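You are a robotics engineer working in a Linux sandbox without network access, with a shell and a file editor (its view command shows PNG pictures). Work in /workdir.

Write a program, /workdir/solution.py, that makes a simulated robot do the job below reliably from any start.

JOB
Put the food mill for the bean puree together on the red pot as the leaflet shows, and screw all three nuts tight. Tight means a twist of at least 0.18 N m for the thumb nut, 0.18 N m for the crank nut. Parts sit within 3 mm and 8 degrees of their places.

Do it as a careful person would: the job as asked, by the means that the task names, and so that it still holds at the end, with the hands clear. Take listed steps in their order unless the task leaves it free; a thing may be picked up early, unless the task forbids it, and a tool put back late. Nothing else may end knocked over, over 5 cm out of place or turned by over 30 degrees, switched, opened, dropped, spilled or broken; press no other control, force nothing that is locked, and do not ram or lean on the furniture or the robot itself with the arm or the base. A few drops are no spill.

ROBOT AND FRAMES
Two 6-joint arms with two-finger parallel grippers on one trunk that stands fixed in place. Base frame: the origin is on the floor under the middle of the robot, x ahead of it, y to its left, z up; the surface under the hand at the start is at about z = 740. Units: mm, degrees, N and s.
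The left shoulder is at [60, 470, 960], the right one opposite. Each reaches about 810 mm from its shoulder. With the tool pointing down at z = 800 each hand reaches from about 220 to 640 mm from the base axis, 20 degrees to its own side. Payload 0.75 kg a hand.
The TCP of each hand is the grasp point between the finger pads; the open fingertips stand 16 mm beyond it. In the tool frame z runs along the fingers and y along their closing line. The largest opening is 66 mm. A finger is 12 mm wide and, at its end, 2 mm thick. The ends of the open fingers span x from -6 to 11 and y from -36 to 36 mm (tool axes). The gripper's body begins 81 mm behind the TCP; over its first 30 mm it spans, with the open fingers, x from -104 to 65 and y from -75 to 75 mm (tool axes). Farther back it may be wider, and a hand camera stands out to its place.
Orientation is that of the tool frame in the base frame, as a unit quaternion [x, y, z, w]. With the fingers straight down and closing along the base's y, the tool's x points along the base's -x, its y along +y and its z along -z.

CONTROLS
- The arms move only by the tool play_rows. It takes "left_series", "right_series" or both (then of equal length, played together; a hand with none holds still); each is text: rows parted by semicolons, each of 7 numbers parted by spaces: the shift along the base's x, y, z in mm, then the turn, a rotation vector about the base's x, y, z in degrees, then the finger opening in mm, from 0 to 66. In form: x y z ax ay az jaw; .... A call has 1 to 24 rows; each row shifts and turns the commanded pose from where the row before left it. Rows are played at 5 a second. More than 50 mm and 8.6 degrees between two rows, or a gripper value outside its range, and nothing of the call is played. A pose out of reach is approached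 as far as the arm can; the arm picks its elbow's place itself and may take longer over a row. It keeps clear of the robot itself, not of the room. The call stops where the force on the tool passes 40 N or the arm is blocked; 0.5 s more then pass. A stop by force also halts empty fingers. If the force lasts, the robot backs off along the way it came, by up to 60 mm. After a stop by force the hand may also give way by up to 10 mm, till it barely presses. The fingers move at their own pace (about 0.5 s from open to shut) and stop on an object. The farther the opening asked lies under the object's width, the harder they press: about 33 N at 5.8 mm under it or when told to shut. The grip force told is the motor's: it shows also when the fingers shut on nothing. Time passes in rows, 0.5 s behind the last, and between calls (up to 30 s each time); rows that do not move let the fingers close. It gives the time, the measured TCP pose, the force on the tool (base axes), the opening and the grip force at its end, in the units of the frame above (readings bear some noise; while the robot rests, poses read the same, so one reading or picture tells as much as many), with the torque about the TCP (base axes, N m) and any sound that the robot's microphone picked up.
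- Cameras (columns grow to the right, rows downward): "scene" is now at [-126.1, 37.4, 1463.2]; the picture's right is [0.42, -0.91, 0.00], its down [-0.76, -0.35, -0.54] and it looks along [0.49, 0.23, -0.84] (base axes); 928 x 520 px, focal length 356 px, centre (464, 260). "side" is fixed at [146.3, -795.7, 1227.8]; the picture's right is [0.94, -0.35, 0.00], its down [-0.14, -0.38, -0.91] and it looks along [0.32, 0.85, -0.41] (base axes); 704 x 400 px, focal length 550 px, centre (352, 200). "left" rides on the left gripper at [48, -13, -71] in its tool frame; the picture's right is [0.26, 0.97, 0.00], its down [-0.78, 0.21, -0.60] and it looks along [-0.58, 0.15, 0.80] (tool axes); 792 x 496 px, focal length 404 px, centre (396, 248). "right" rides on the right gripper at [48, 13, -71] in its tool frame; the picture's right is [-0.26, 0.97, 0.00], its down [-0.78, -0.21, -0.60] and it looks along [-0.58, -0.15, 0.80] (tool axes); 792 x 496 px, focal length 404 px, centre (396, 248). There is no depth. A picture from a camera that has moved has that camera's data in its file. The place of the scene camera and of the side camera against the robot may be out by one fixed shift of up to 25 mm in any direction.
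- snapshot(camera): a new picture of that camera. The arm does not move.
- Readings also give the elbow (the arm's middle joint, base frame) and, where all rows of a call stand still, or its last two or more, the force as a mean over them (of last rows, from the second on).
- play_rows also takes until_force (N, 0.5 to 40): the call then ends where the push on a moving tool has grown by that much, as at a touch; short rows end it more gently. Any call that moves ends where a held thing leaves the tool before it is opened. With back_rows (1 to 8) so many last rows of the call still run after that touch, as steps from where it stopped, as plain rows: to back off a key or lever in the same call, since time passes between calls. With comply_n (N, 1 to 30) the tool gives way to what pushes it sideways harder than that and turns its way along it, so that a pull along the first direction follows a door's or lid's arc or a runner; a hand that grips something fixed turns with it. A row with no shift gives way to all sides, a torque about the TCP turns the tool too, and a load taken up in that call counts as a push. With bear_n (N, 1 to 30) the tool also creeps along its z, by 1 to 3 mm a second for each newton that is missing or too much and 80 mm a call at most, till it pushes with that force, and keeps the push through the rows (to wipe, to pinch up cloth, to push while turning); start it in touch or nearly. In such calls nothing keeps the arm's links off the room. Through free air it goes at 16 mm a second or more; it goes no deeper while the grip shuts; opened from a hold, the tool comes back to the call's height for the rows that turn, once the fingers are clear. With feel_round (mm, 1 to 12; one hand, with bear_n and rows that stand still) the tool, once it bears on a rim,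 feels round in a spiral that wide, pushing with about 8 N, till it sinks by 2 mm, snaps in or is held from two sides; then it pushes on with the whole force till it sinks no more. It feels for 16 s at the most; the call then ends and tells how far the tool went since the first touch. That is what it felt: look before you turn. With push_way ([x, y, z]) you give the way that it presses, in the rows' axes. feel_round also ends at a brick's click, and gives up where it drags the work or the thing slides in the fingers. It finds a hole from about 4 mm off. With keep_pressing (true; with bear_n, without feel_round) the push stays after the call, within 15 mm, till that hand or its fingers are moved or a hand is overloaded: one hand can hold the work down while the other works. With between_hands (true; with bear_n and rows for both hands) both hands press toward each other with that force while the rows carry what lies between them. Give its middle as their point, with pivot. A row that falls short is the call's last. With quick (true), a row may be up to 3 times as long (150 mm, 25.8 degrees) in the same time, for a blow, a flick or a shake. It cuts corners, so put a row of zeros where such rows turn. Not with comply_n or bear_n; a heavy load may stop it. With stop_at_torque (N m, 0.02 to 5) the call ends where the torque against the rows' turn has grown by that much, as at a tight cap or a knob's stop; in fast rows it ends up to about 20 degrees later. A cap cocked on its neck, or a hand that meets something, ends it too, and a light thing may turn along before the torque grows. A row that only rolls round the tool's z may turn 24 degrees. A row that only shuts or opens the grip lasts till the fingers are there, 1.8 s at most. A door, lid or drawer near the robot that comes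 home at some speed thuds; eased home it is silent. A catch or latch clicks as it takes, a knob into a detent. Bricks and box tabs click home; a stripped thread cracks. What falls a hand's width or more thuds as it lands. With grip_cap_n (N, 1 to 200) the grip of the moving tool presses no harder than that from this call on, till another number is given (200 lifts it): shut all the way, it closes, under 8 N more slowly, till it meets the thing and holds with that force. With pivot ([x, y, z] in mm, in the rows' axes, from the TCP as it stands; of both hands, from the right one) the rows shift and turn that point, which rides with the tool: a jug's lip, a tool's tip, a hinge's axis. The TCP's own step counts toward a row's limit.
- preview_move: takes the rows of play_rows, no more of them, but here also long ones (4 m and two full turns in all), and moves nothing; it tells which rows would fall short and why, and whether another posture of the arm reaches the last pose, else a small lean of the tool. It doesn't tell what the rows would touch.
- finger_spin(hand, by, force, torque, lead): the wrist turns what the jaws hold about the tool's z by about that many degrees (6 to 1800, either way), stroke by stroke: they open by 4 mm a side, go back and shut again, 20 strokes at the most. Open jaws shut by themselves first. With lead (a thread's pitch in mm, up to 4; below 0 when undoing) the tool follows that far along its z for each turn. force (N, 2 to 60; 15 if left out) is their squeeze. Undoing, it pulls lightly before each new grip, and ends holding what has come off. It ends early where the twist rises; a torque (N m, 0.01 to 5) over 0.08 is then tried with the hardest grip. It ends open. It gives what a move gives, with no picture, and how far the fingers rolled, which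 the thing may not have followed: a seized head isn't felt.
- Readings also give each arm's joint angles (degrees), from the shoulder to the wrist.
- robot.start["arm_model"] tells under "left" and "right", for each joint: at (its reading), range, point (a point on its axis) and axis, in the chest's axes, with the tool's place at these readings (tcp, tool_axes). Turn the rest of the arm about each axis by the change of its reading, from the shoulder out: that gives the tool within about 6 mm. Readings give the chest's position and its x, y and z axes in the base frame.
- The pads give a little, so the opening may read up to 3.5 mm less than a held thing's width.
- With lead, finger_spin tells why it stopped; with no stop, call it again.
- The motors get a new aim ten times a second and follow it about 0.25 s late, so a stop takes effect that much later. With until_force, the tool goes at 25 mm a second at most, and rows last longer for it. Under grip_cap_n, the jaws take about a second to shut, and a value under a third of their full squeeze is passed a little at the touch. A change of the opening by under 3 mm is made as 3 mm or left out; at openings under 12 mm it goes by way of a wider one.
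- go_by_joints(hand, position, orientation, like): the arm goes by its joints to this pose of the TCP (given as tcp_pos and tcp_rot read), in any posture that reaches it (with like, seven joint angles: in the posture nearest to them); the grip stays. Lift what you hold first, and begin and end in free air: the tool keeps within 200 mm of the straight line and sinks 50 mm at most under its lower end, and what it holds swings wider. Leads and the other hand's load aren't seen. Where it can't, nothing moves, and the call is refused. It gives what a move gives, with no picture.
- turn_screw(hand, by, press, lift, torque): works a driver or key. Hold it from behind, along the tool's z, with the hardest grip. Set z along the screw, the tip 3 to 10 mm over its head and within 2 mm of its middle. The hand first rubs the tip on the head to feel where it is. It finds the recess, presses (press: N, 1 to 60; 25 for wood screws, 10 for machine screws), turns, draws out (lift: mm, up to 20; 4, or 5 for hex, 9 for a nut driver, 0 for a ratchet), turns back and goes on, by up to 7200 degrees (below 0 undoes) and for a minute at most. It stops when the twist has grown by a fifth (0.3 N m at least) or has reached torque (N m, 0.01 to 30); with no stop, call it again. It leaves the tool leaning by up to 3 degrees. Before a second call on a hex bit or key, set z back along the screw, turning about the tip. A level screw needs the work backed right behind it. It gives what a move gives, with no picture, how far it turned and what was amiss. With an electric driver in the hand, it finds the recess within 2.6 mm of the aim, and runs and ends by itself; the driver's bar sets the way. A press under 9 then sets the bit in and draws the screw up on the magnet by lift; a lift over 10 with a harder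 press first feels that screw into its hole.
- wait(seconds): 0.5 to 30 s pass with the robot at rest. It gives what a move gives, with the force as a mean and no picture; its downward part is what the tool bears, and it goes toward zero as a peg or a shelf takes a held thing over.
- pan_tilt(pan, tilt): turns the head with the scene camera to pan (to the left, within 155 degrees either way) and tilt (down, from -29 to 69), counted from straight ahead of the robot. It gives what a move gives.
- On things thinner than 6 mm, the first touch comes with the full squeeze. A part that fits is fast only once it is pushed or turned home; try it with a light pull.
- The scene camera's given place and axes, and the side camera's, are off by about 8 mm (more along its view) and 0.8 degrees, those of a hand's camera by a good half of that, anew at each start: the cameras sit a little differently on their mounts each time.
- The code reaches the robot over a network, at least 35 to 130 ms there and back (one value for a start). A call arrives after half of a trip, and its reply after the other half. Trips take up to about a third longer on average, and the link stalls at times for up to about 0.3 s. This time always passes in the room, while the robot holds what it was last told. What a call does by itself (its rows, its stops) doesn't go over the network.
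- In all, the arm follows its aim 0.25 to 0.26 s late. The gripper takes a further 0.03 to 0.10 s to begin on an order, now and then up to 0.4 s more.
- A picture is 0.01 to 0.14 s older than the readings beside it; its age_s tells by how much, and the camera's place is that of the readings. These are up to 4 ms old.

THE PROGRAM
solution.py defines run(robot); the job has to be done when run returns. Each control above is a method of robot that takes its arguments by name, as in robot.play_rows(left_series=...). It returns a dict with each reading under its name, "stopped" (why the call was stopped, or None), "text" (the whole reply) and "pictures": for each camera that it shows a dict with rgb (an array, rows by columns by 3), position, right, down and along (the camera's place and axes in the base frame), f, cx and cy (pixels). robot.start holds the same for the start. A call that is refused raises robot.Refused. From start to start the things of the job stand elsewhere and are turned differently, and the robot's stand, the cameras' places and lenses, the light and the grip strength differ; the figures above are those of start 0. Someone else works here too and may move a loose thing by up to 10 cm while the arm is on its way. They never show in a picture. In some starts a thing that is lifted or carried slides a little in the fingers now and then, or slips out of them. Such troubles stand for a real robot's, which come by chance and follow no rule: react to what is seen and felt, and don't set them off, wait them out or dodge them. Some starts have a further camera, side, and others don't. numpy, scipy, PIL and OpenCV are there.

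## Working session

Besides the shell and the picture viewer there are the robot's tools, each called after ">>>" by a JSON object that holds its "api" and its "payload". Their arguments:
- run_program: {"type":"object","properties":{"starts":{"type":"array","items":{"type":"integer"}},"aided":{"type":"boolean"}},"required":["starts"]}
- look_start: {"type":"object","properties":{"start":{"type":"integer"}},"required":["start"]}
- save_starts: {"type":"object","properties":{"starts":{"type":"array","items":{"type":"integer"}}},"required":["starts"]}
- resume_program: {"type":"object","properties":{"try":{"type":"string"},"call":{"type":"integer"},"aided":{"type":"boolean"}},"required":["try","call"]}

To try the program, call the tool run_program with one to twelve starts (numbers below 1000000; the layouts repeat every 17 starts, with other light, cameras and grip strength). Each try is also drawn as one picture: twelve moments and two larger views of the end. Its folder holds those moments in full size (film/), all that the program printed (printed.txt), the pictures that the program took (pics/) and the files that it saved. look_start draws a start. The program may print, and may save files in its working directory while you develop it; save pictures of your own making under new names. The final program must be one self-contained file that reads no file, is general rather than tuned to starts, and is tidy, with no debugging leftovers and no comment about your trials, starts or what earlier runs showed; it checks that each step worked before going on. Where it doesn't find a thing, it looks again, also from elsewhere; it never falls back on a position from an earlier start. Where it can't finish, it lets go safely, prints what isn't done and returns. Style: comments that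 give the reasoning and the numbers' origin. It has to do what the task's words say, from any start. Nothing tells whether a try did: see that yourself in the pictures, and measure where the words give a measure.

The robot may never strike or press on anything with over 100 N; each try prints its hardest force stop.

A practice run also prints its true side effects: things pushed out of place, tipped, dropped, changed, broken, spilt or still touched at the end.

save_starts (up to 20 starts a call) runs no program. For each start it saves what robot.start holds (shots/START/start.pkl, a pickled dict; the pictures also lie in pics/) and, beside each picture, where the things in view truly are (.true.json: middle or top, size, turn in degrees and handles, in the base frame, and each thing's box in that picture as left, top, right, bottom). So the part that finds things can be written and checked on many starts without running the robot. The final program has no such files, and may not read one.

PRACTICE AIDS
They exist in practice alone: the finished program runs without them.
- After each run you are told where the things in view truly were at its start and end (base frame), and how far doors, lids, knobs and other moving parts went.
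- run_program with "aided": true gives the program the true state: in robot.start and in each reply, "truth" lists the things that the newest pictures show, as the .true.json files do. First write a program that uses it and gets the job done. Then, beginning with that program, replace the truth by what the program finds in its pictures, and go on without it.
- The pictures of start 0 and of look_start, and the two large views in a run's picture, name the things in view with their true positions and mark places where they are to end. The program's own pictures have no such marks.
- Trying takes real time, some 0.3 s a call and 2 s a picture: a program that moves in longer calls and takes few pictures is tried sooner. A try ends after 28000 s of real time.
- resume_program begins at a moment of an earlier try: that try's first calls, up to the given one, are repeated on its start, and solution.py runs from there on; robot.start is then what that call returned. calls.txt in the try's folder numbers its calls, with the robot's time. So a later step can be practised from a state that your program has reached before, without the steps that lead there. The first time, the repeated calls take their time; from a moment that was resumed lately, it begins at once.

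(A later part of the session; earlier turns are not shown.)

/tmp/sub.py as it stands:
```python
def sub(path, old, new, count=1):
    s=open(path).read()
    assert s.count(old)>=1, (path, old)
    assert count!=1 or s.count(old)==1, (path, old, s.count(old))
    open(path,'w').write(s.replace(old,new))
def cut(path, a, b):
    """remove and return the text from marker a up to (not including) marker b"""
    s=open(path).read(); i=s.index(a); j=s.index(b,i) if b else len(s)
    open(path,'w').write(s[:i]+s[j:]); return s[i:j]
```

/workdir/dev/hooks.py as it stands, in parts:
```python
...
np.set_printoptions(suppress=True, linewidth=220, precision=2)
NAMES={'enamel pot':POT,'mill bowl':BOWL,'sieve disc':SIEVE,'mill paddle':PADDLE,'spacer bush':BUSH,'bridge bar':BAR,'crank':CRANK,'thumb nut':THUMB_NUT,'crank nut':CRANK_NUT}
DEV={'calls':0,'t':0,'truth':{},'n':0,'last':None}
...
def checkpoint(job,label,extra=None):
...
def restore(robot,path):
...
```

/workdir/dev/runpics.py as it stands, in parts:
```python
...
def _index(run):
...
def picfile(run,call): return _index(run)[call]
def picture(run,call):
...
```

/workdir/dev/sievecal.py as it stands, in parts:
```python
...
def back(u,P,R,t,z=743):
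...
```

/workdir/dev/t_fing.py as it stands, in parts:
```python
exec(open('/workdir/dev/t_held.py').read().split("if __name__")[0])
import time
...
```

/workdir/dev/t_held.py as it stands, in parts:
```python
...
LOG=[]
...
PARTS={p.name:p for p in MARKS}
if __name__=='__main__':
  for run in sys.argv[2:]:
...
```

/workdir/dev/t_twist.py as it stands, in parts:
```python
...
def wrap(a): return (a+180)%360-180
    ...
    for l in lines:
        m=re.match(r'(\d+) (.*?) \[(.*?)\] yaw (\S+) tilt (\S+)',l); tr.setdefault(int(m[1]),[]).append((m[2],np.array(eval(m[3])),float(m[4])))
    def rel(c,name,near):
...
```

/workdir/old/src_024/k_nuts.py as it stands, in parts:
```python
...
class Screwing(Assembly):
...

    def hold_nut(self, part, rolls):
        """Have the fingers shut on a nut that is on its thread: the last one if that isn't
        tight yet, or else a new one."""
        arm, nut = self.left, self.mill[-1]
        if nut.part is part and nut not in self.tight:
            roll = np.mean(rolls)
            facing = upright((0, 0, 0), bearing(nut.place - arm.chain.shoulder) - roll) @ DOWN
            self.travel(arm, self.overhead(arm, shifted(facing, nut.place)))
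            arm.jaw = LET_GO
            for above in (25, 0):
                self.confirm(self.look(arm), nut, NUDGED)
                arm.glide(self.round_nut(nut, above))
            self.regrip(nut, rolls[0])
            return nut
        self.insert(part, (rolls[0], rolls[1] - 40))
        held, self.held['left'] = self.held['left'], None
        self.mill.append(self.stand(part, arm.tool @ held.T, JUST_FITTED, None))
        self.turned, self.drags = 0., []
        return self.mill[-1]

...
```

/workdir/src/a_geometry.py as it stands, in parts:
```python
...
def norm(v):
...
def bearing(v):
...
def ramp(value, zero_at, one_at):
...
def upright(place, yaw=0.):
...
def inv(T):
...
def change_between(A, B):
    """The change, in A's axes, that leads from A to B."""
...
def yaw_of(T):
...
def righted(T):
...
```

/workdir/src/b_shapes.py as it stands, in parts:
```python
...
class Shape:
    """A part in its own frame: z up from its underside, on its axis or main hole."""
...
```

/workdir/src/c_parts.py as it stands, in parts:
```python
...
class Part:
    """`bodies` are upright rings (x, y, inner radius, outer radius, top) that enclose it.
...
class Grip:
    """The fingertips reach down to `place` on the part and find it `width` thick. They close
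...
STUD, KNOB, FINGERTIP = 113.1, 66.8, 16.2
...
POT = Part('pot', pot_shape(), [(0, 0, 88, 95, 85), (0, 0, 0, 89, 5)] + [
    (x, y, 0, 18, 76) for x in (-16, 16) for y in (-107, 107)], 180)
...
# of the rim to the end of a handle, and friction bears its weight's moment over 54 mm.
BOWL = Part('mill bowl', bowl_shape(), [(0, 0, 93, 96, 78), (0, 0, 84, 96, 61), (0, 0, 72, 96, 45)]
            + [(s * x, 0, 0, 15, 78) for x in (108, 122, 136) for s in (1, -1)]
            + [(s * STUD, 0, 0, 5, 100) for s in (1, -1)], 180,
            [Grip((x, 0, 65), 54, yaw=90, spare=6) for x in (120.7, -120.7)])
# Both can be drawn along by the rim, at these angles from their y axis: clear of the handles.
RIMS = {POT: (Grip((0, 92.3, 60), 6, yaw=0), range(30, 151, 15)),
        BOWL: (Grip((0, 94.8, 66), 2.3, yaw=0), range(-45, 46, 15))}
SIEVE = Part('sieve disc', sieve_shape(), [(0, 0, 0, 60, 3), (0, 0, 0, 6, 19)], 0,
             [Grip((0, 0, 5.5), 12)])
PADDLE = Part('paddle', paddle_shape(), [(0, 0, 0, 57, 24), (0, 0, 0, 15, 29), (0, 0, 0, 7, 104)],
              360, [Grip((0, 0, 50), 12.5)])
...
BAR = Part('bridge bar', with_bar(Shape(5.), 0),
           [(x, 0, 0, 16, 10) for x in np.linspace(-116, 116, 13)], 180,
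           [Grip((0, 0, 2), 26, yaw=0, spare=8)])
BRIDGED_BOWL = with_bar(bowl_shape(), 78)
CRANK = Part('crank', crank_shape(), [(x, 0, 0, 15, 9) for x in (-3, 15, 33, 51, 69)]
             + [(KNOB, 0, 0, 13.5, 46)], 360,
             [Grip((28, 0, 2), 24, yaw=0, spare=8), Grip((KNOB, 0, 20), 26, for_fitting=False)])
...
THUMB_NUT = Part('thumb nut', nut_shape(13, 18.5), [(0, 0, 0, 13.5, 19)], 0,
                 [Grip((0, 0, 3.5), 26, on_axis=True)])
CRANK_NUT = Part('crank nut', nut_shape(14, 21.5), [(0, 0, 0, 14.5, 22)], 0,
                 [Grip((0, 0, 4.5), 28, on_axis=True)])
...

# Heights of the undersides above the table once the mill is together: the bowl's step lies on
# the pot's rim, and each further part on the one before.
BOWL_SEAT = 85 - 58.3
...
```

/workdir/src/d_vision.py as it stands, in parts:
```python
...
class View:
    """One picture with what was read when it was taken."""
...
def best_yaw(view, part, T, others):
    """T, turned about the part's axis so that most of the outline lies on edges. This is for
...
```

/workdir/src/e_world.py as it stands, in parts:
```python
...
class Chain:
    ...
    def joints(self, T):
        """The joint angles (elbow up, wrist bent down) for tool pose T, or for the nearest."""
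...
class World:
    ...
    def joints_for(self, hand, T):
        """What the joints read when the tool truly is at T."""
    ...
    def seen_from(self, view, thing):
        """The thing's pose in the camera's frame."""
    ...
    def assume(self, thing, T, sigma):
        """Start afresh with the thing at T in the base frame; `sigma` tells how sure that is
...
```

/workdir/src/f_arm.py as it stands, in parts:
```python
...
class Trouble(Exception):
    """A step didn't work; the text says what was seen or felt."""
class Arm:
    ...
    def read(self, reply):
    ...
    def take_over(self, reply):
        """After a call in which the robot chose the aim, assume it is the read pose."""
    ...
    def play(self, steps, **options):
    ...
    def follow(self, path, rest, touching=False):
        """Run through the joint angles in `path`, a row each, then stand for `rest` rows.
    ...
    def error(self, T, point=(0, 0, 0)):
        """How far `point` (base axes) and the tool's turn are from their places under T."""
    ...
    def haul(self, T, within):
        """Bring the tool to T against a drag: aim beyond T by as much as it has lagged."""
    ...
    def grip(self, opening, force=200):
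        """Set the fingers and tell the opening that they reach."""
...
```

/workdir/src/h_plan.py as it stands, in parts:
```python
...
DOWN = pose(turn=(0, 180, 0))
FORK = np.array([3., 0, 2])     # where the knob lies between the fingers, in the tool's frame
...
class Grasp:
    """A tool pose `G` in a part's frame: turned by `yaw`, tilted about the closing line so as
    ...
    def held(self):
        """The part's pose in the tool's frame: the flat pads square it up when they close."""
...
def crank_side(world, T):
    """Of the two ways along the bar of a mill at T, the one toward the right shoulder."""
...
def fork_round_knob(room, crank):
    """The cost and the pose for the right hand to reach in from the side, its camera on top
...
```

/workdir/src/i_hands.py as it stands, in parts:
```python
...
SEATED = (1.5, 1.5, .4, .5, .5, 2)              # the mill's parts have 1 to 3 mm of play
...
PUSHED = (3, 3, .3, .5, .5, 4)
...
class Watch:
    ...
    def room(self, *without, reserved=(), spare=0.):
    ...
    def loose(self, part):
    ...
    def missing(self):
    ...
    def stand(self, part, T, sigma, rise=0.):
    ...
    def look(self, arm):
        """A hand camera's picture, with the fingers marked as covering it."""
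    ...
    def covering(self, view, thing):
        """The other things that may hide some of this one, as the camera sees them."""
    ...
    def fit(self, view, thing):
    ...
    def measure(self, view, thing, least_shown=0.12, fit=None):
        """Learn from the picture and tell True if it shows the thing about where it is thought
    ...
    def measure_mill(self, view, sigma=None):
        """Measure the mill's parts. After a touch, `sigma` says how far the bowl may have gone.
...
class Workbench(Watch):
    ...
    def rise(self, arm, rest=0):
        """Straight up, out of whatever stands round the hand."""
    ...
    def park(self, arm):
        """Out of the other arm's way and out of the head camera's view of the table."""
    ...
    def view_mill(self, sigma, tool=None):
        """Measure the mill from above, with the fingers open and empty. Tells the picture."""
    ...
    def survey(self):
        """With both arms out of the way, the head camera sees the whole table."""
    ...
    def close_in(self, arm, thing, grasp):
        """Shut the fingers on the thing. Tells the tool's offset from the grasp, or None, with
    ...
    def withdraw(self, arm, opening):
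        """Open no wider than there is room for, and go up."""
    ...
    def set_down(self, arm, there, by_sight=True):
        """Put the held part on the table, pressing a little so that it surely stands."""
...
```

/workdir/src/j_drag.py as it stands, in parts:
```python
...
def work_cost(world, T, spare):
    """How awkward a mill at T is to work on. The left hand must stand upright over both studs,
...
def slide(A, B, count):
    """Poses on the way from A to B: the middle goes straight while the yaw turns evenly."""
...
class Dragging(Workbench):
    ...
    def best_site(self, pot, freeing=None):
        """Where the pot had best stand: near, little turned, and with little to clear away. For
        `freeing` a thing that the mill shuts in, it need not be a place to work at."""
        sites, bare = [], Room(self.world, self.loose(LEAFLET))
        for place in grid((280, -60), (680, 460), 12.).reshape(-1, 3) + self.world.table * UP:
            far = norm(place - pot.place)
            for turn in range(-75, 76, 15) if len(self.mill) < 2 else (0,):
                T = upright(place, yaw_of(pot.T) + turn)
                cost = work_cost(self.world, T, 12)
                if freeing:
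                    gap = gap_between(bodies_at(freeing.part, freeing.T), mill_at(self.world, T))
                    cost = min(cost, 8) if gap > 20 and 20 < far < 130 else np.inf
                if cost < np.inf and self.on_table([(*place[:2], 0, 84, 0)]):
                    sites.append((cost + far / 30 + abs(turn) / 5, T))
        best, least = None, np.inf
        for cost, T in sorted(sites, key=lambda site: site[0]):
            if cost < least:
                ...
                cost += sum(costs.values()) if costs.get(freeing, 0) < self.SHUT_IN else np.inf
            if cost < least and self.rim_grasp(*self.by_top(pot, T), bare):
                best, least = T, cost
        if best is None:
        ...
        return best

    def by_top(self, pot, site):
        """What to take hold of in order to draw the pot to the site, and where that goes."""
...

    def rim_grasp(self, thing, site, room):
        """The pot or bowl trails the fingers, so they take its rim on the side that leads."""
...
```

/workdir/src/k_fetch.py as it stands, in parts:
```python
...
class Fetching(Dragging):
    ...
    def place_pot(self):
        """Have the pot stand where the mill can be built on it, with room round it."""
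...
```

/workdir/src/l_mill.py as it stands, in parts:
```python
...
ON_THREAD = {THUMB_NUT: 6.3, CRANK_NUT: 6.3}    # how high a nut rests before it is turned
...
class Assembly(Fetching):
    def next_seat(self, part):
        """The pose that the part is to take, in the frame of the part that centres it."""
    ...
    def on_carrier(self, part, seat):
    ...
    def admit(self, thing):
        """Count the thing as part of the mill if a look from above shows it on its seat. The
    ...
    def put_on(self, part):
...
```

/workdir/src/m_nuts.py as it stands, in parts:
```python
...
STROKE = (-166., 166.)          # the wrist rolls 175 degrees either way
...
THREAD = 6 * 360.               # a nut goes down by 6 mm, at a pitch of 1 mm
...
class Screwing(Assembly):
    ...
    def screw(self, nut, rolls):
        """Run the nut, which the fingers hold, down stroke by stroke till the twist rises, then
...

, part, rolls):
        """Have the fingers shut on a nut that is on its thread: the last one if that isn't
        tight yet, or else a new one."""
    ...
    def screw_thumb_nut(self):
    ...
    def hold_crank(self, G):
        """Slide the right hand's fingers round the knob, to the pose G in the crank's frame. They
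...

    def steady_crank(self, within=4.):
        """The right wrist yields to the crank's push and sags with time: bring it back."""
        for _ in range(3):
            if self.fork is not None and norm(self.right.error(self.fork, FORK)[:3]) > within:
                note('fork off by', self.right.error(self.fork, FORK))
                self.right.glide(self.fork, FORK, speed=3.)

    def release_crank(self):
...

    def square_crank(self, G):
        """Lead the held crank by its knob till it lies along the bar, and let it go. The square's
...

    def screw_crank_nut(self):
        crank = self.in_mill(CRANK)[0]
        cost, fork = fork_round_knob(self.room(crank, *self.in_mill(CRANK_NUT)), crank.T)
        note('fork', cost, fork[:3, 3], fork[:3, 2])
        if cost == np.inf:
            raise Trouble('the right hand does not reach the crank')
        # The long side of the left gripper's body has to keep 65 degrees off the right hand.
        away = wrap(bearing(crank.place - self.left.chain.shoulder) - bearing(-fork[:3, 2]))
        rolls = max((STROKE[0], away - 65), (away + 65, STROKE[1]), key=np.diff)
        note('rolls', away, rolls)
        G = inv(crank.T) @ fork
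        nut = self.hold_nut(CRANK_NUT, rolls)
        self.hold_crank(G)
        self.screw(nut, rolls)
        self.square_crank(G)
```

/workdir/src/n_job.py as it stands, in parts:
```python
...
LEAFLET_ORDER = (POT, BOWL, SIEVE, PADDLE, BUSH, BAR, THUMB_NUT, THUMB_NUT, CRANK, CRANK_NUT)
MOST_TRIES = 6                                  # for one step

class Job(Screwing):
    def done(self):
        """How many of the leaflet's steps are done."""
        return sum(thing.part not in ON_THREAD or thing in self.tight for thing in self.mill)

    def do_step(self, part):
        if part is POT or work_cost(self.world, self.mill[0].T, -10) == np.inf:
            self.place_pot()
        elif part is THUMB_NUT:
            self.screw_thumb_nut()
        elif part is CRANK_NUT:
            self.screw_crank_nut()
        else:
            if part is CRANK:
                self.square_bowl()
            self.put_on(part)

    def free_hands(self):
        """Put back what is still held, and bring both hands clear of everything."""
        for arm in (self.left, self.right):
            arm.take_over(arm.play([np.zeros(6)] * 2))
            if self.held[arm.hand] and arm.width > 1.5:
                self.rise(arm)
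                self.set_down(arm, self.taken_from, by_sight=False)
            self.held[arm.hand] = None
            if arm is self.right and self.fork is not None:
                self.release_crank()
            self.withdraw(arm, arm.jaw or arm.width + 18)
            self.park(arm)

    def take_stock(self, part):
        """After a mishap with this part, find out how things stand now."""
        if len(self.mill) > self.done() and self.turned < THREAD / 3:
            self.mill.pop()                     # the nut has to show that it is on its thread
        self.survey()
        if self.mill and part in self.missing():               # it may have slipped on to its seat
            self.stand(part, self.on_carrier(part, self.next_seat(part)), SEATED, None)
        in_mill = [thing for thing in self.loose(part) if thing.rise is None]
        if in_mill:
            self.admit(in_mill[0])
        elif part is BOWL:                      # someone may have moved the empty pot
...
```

```bash
cd /workdir && python - <<'EOF'
exec(open('/tmp/sub.py').read())
p='src/m_nuts.py'
sub(p,"\n, part, rolls):","\n    def hold_nut(self, part, rolls):")
cut(p,"    def square_crank(self, G)",None)
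open(p,'a').write('''    def screw_crank_nut(self):
        self.square_crank(0., within=8.)
        crank = self.in_mill(CRANK)[0]
        cost, fork = fork_round_knob(self.room(crank, *self.in_mill(CRANK_NUT)), crank.T)
        note('fork', cost, fork[:3, 3], fork[:3, 2])
        if cost == np.inf:
            raise Trouble('the right hand does not reach the crank')
        # The long side of the left gripper's body has to keep 65 degrees off the right hand.
        away = wrap(bearing(crank.place - self.left.chain.shoulder) - bearing(-fork[:3, 2]))
        rolls = max((STROKE[0], away - 65), (away + 65, STROKE[1]), key=np.diff)
        note('rolls', away, rolls)
        G = inv(crank.T) @ fork
        nut = self.hold_nut(CRANK_NUT, rolls)
        self.hold_crank(G)
        self.screw(nut, rolls)
        self.release_crank()
''')
sub(p,'''    def steady_crank(self, within=4.):
        """The right wrist yields to the crank's push and sags with time: bring it back."""
        for _ in range(3):
            if self.fork is not None and norm(self.right.error(self.fork, FORK)[:3]) > within:
                note('fork off by', self.right.error(self.fork, FORK))
''','''    def steady_crank(self):
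        """The right wrist yields to the crank's push and sags with time: bring it back."""
        for _ in range(3):
            if self.fork is not None and norm(self.right.error(self.fork, FORK)[:3]) > 4:
                note('fork off by', self.right.error(self.fork, FORK))
''')
p='src/c_parts.py'
cut(p,"# Both can be drawn along","SIEVE = Part(")
sub(p,"""
# Heights of the undersides""","""
# What can be drawn along without lifting it: the grip, and the angles by which that may be turned
# round the part's axis so that it stays clear of the handles.
HOLDS = {POT: (Grip((0, 92.3, 60), 6, yaw=0), np.r_[30:151:15, 210:331:15]),
         BOWL: (Grip((0, 94.8, 66), 2.3, yaw=0), np.r_[-45:46:15, 135:226:15]),
         CRANK: (Grip((KNOB, 0, 24), 26, yaw=0), [0])}

# Heights of the undersides""")
p='src/j_drag.py'
cut(p,"    def rim_grasp(self",None)
sub(p,"self.rim_grasp(*self.by_top(pot, T), bare)","self.drawing_grasp(*self.by_top(pot, T), bare)")
open(p,'a').write('''    def drawing_grasp(self, thing, site, room):
        """The pot or bowl trails the fingers, so they take its rim on the side that leads."""
        (grip, angles), shift = HOLDS[thing.part], (site - thing.T)[:3, 3]
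        best, least = None, np.inf
        for around in angles:
            for yaw in grip.yaws:
                grasp = Grasp(grip, yaw)
                grasp.G = upright((0, 0, 0), around) @ grasp.G
                astray = wrap(bearing(shift) - yaw_of(thing.T) - around - 90)
                cost = abs(astray) / 3 * ramp(norm(shift), 0, 10) + sum(
                    room.cost('left', T @ grasp.G, grip.opening)
                    for T in (thing.T, *slide(thing.T, site, 2)))
                rolls = [self.left.chain.joints(T @ grasp.G)[5] for T in (thing.T, site)]
                if cost < least and abs(rolls[1] - rolls[0]) < 150:
                    best, least = grasp, cost
        return best

    def drag(self, thing, site):
        """Take hold of the pot, the bowl or the crank, and slide that to the site."""
        arm, grasp = self.left, self.drawing_grasp(thing, site, self.room(thing, *self.mill))
        if grasp is None:
            raise Trouble('no way is found to take hold of the %s' % thing.part.name)
        self.park(self.right)
        if self.close_in(arm, thing, grasp) is None:
            return
        start, G = thing.T, inv(thing.T) @ arm.tool
        count = int(max(norm((site - start)[:3, 3]) / 5, abs(yaw_of(inv(start) @ site)))) + 1
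        arm.follow([self.world.joints_for('left', T @ G) for T in slide(start, site, count)], 2,
                   touching=True)
        arm.haul(site @ G, within=1.5)
        note('dragged', arm.error(site @ G))
        moved = righted(arm.tool @ inv(G)) @ inv(start)
        for rider in self.mill if thing.part is BOWL else [thing]:
            T = moved @ rider.T
            if rider.part is POT and rider is not thing:        # the bowl turns freely in it
                T = upright(T[:3, 3], yaw_of(rider.T))
            self.world.assume(rider, T, (8, 8, .2, .1, .1, 8))
        self.withdraw(arm, grasp.grip.opening + 6)

    def square_bowl(self):
        """Screwing may drag the bowl round on the pot: turn it back. Looking along the bar, the
        camera sees both handles of the pot."""
        pot, bowl = self.mill[:2]
        outward = bearing(bowl.place - self.left.chain.shoulder)
        tool = upright((0, 0, 0), outward + wrap(yaw_of(bowl.T) - outward, 180)) @ DOWN
        for _ in range(4):
            self.view_mill(PUSHED, tool)
            askew = wrap(yaw_of(bowl.T) - yaw_of(pot.T), 180)
            note('bowl askew', askew)
            if abs(askew) < 3.5:
                return
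            self.drag(bowl, bowl.T @ upright((0, 0, 0), -askew))
        raise Trouble('the bowl stays askew on the pot')

    def square_crank(self, ahead, within):
        """Turn the crank till it is so many degrees ahead of the bar. It turns freely with the
        paddle, so it is looked for all round."""
        (paddle,), (crank,), bowl = self.in_mill(PADDLE), self.in_mill(CRANK), self.mill[1]
        for _ in range(6):
            view = self.view_mill(PUSHED)
            seen = self.world.seen_from(view, crank)
            T = crank.T @ inv(seen) @ best_yaw(view, CRANK, seen, self.covering(view, crank))
            self.world.assume(paddle, upright(paddle.place, yaw_of(T)), SEATED)
            if not self.measure(view, self.world.assume(crank, righted(T), SEATED)):
                raise Trouble('the crank is not seen on the shaft')
            askew = wrap(yaw_of(crank.T) - crank_side(self.world, bowl.T) - ahead)
            note('crank askew', askew)
            if abs(askew) < within:
                return
            self.drag(crank, crank.T @ upright((0, 0, 0), -np.clip(askew, -60, 60)))
        raise Trouble('the crank does not come to lie along the bar')
''')
p='src/n_job.py'
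cut(p,"class Job(",None)
open(p,'a').write('''class Job(Screwing):
    finished = False

    def done(self):
        """How many of the leaflet's steps are done."""
        return sum(thing.part not in ON_THREAD or thing in self.tight for thing in self.mill)

    def do_step(self, part):
        if self.done() == len(LEAFLET_ORDER):
            # The square's play leaves the paddle 7 degrees behind the crank: share that out.
            self.square_crank(3.5, within=2.5)
            self.square_bowl()
            self.finished = True
        elif part is POT or work_cost(self.world, self.mill[0].T, -10) == np.inf:
            self.place_pot()
        elif part is THUMB_NUT:
            self.screw_thumb_nut()
        elif part is CRANK_NUT:
            self.screw_crank_nut()
        else:
            if part is CRANK:
                self.square_bowl()
            self.put_on(part)

    def free_hands(self):
        """Put back what is still held, and bring both hands clear of everything."""
        for arm in (self.left, self.right):
            arm.take_over(arm.play([np.zeros(6)] * 2))
            if self.held[arm.hand] and arm.width > 1.5:
                self.rise(arm)
                self.set_down(arm, self.taken_from, by_sight=False)
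            self.held[arm.hand] = None
            if arm is self.right and self.fork is not None:
                self.release_crank()
            self.withdraw(arm, arm.jaw or arm.width + 18)
            self.park(arm)

    def take_stock(self, part):
        """After a mishap with this part, find out how things stand now."""
        if len(self.mill) > self.done() and self.turned < THREAD / 3:
            self.mill.pop()                     # the nut has to show that it is on its thread
        self.survey()
        if self.mill and part in self.missing():               # it may have slipped on to its seat
            self.stand(part, self.on_carrier(part, self.next_seat(part)), SEATED, None)
        in_mill = [thing for thing in self.loose(part) if thing.rise is None]
        if in_mill:
            self.admit(in_mill[0])
        elif part is BOWL:                      # someone may have moved the empty pot
            self.mill = []
        elif self.mill:
            self.view_mill(PUSHED)

    def work(self):
        """Do step after step; after a mishap, take stock and try again."""
        mishaps, upset = [], False
        while not self.finished and mishaps.count(self.done()) < MOST_TRIES:
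            step = self.done()
            part = LEAFLET_ORDER[min(step, len(LEAFLET_ORDER) - 1)]
            try:
                if upset:
                    self.free_hands()
                    self.take_stock(part)
                else:
                    self.do_step(part)
                upset = False
                checkpoint(self, '%d_%d' % (self.done() + self.finished, len(mishaps)))
            except (Trouble, self.robot.Refused) as trouble:
                note('TROUBLE', trouble)
                print('Trouble with the %s: %s.' % (part.name, trouble))
                mishaps.append(step)
                upset = True


def run(robot):
    job = Job(robot)
    job.work()
    try:
        job.free_hands()
    except (Trouble, robot.Refused) as trouble:
        print('The hands may not be clear: %s.' % trouble)
    undone = [part.name for part in LEAFLET_ORDER[job.done():]] or ['setting crank and bowl square']
    print('The mill is together and tight.' if job.finished else 'Not done: %s.' % ', '.join(undone))
''')
EOF
python build.py dev/hooks.py && cat > dev/t_mill.py <<'EOF'
exec(open('/workdir/dev/t_held.py').read().split("if __name__")[0])
import time
def note(*a): pass
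def trace(b,view,thing,fit,good): LOG.append('%s %.2f/%.2f'%(thing.part.name[:4],fit.support,fit.shown))
rng=np.random.default_rng(1)
def truth(run,call,name):
    best=None
    for l in open('runs/%s/truth.txt'%run):
        m=re.match(r'(\d+) (.*?) \[(.*?)\] yaw (\S+)',l)
        if int(m[1])>call: break
        if m[2]==name: best=float(m[4])
    return best
for run in sys.argv[1:]:
    for f in sorted(glob.glob('runs/%s/ck_[2-9]_*.pkl'%run)):
        job,_=restore(None,f); call=DEV['calls']
        if call not in _index(run) or 'left' not in picfile(run,call): continue
        for t in job.world.things+job.standing: t.shape=t.part and t.part.shape
        if job.in_mill(BAR): job.mill[1].shape,job.in_mill(BAR)[0].shape=BRIDGED_BOWL,Shape(1.)
        arm=job.left; arm.look=lambda:View('left',picture(run,call),arm.q); view=job.look(arm)
        pot,bowl=job.mill[:2]; B=bowl.T.copy(); size=rng.choice([1,4])
        d=rng.uniform(-1,1,3)*(6,6,4)*size; M=B@upright((d[0],d[1],0),d[2])@inv(B); dp=rng.uniform(-4,4)
        for t in job.mill: t.T=M@t.T if t is not pot else upright((M@t.T)[:3,3],yaw_of(t.T)+dp)
        LOG.clear(); t0=time.time()
        try: job.measure_mill(view,PUSHED)
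        except Trouble as e: LOG.append('TROUBLE')
        e=change_between(B,bowl.T)[[0,1,5]]; ta=wrap(truth(run,call,'mill bowl')-truth(run,call,'enamel pot'),180)
        print(run[-2:],f[-7:-4],'pert',d.round(),'%.0f'%dp,'err',e.round(1),'askew %.1f true %.0f'%(wrap(yaw_of(bowl.T)-yaw_of(pot.T),180),ta),*LOG[:2],LOG[-1]*(LOG[-1]=='TROUBLE'),'%.1fs'%(time.time()-t0),flush=True)
EOF
sed -i 's/^exec(open(.\/workdir\/dev\/sim.py.).read()); exec/exec(open("\/workdir\/dev\/sim.py").read()); exec/' dev/t_held.py; python dev/t_mill.py 024_start36 024_start39 024_start40 024_start43 024_start48 024_start49 2>&1 | tail -60
```

```text
36 2_0 pert [ 5. -4.  4.] -2 err [ 0.9 -0.5  3.8] askew 5.4 true 1 mill 0.78/0.63 pot 0.00/0.00  0.2s
36 3_0 pert [-4. 16. -3.] 0 err [-0.1  0.1 -0. ] askew 1.7 true 1 mill 0.81/0.60 pot 0.00/0.00  0.5s
36 4_1 pert [ 3.  0. -1.] 2 err [-0.2  0.  -0. ] askew 1.5 true 1 mill 0.86/0.57 pot 0.00/0.00  0.2s
36 5_1 pert [-2. -1. -3.] -1 err [ 0.  -0.1 -0. ] askew 0.1 true 1 mill 0.81/0.72 pot 0.82/0.23  0.4s
36 6_1 pert [-11.  12.  -7.] -0 err [-0.5  0.2  0.3] askew -0.5 true 1 mill 0.82/0.71 pot 0.79/0.20  0.4s
36 7_1 pert [6. 6. 2.] 0 err [ 0.2  0.4 -0. ] askew -4.5 true -4 mill 0.80/0.70 pot 0.85/0.12  0.3s
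36 8_1 pert [-16.  23.   1.] -3 err [ 0.   0.1 -2.4] askew -6.6 true -8 mill 0.68/0.72 pot 0.84/0.12  0.8s
36 9_1 pert [1. 3. 1.] 3 err [-0.1  0.2 -1.8] askew -2.0 true -2 mill 0.83/0.54 pot 0.73/0.23  0.5s
39 2_0 pert [ 0. -0. -4.] 1 err [ 0.  -0.1 -2.2] askew -2.3 true 0 mill 0.71/0.66 pot 0.00/0.00  0.5s
39 3_0 pert [ 4.  1. -2.] 3 err [-0.3  0.1 -0.1] askew -0.4 true 0 mill 0.73/0.56 pot 0.00/0.00  0.5s
39 4_0 pert [  1.  12. -11.] 3 err [ 0.1  0.5 -0. ] askew -0.6 true 0 mill 0.65/0.76 pot 0.52/0.26  0.9s
39 5_0 pert [  9.  14. -10.] 2 err [0. 0. 0.] askew -0.3 true 0 mill 0.71/0.68 pot 0.70/0.08  0.5s
39 6_0 pert [-5.  4.  3.] 3 err [-0.  -0.2  0.2] askew 0.1 true 0 mill 0.73/0.69 pot 0.73/0.11  0.8s
39 7_0 pert [-0. -3. -4.] 1 err [0.1 0.2 0.7] askew 0.8 true 0 mill 0.71/0.66 pot 0.65/0.25  0.9s
39 8_0 pert [ 4. -3. -2.] 1 err [-0.1 -0.2 -3.2] askew -2.7 true -3 mill 0.77/0.60 pot 0.59/0.13  0.5s
39 9_0 pert [ 15.  22. -11.] -0 err [ 0.1  0.1 -1.5] askew -2.5 true -3 mill 0.62/0.69 pot 0.53/0.11  0.7s
40 2_0 pert [-1.  1. -4.] 1 err [-0.3 -0.2  0. ] askew 0.9 true 0 mill 0.76/0.76 pot 0.00/0.00  0.1s
40 3_0 pert [20. 16. 12.] 1 err [-1.3  1.3 -5. ] askew -4.0 true 0 mill 0.51/0.70 pot 0.56/0.47  0.8s
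40 4_0 pert [ 3. -3.  3.] -3 err [-0.1  0.3  0. ] askew 0.3 true 0 mill 0.80/0.64 pot 0.74/0.17  0.3s
40 5_0 pert [ 4. -4. -1.] -1 err [-0.3  0.4 -0.1] askew -0.3 true 0 mill 0.80/0.65 pot 0.76/0.19  0.3s
40 6_1 pert [-4. -1. -4.] -2 err [-0.1  0.1 -0.1] askew -0.1 true 0 mill 0.78/0.71 pot 0.75/0.16  0.3s
40 7_1 pert [ -4. -19.   4.] -1 err [-0.2 -0.  -8.5] askew -8.6 true -8 mill 0.73/0.65 pot 0.71/0.13  0.6s
40 7_2 pert [ 2. -1.  3.] 1 err [-0.2  0.1  1.5] askew 2.6 true -21 mill 0.53/0.61 pot 0.56/0.24  0.7s
43 2_0 pert [15. -8.  1.] -2 err [ 0.4 -0.3 -1.3] askew -1.0 true 1 mill 0.74/0.66 pot 0.00/0.00  0.4s
43 2_1 pert [-12. -12. -14.] -2 err [0.4 0.1 0. ] askew 0.3 true 1 mill 0.75/0.72 pot 0.71/0.18  0.8s
43 3_1 pert [ 13.   9. -12.] -1 err [-0.1 -0.  -0.1] askew -0.1 true 1 mill 0.76/0.61 pot 0.00/0.00  0.4s
43 4_2 pert [ 2. -1.  1.] 3 err [-0.   0.1  0. ] askew -1.3 true 1 mill 0.75/0.74 pot 0.69/0.12  0.8s
43 5_2 pert [ 3. -2. -0.] -1 err [-0.2  0.1 -0. ] askew 0.1 true 1 mill 0.78/0.72 pot 0.73/0.07  0.3s
43 6_2 pert [-4. -3. -1.] -1 err [ 0.  -0.1  0.2] askew 0.1 true 1 mill 0.77/0.68 pot 0.68/0.05  0.3s
43 7_2 pert [1. 6. 2.] 2 err [ 0.1  0.  -0.7] askew 0.0 true 0 mill 0.71/0.66 pot 0.63/0.25  0.7s
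43 8_2 pert [ 5. 20.  6.] 0 err [-0.3 -0.2 -0.1] askew -2.6 true -2 mill 0.66/0.68 pot 0.75/0.14  0.7s
43 9_3 pert [-20.  -1.  -9.] -3 err [-0.5 -0.2  0. ] askew -2.2 true -2 mill 0.55/0.63 pot 0.68/0.14  0.8s
48 2_0 pert [ 14. -10.   9.] 0 err [0.4 0.3 8.4] askew 7.9 true 0 mill 0.74/0.67 pot 0.79/0.09  0.5s
48 3_0 pert [-17.  22.  -3.] -2 err [-0.1 -0.1 -0. ] askew 0.1 true 0 mill 0.75/0.63 pot 0.00/0.00  0.4s
48 4_0 pert [-18.  11. -10.] -1 err [ -0.1   0.2 -12. ] askew -12.0 true 0 mill 0.64/0.63 pot 0.79/0.07  0.7s
48 5_0 pert [-13.  16.  -4.] 4 err [-0.1 -0.1  0. ] askew -0.4 true 0 mill 0.76/0.83 pot 0.75/0.14  1.0s
48 6_0 pert [ 2.  0. -2.] -1 err [ 0.  -0.   0.2] askew -0.4 true 0 mill 0.80/0.71 pot 0.66/0.08  0.3s
48 6_1 pert [ 21. -14.  16.] 2 err [ 0.3  0.2 -8.7] askew -8.6 true -8 mill 0.77/0.76 pot 0.83/0.16  0.7s
48 6_3 pert [ 7. -6. -4.] 0 err [ 8.2 -2.9 -2. ] askew -4.3 true -1 mill 0.47/0.81 pot 0.56/0.32  0.9s
48 6_4 pert [-6. -0.  4.] -2 err [-0.9 -2.5 -0.6] askew -2.7 true -1 mill 0.50/0.79 pot 0.61/0.28  0.8s
48 6_5 pert [ -3. -14.  13.] -4 err [ -2.7 -14.   13. ] askew 15.2 true -1 mill 0.20/0.86 pot 0.39/0.41 TROUBLE 1.0s
49 2_0 pert [-9. 24. -8.] 3 err [-9.4 24.  -7.6] askew -10.4 true 0 mill 0.15/0.65 pot 0.00/0.00 TROUBLE 0.5s
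49 3_0 pert [ 4.  2. -1.] 2 err [-0.7 -0.2 -0.1] askew -1.4 true 0 mill 0.73/0.51 pot 0.00/0.00  0.5s
49 4_0 pert [-23.  -3.  -4.] -0 err [0.1 0.1 0. ] askew -1.0 true 0 mill 0.67/0.78 pot 0.55/0.22  0.8s
49 5_0 pert [-13.   3.  -4.] 2 err [-0.8  0.3 -0.1] askew -1.4 true 0 mill 0.69/0.64 pot 0.00/0.00  0.6s
49 6_0 pert [1. 4. 2.] 1 err [0.3 0.1 0.4] askew -1.4 true 0 mill 0.74/0.67 pot 0.78/0.06  0.7s
49 7_0 pert [ 3. -3. -3.] 4 err [ 0.   0.1 -0.5] askew -1.4 true -1 mill 0.71/0.61 pot 0.65/0.11  0.7s
49 8_0 pert [0. 3. 0.] 1 err [-0.2 -0.   0.2] askew -2.7 true -2 mill 0.76/0.58 pot 0.70/0.11  0.4s
49 9_0 pert [-15.   8.   2.] -3 err [0.  0.  5.9] askew 3.9 true 4 mill 0.70/0.56 pot 0.73/0.10  0.7s
```

```bash
cd /workdir && ls && wc -l src/*.py && ls dev runs | head -100
```

```text
build.py
dev
old
pics
runs
shots
solution.py
src
start0
   106 src/a_geometry.py
   103 src/b_shapes.py
   172 src/c_parts.py
   187 src/d_vision.py
   242 src/e_world.py
   190 src/f_arm.py
   162 src/g_find.py
   235 src/h_plan.py
   432 src/i_hands.py
   160 src/j_drag.py
   198 src/k_fetch.py
   152 src/l_mill.py
   173 src/m_nuts.py
    92 src/n_job.py
  2604 total
dev:
base0.py
dims.json
dims.py
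fit0.py
fitdims.py
fs.py
hooks.py
kin0.py
layouts.py
lib.py
lm.py
mock.py
mont.py
runpics.py
servo.py
sievecal.py
sim.py
surv.py
t1.py
t2.py
t3.py
t4.py
t_creep.py
t_dead.py
t_find.py
t_find2.py
t_fing.py
t_held.py
t_loc.py
t_mill.py
t_mount.py
t_prev.py
t_servo.py
t_surv.py
t_survey.py
t_twist.py
tr.sh

runs:
002_start6
003_start0
005_start14
006_start4
006_start6
007_start14
008_start0
009_start0
010_start9
011_start9
012_start9
013_start9
014_start9
015_start9
016_start9
017_start9
018_start0
018_start1
018_start10
018_start11
018_start2
018_start3
018_start4
018_start5
018_start6
018_start7
018_start8
018_start9
019_start10
019_start13
019_start3
019_start9
020_start10
020_start13
020_start3
020_start9
021_start10
021_start13
021_start3
021_start9
022_start3
023_start0
023_start10
023_start12
023_start8
024_start35
024_start36
024_start37
024_start38
024_start39
024_start40
024_start41
024_start43
024_start45
024_start47
024_start48
024_start49
025_start45
```

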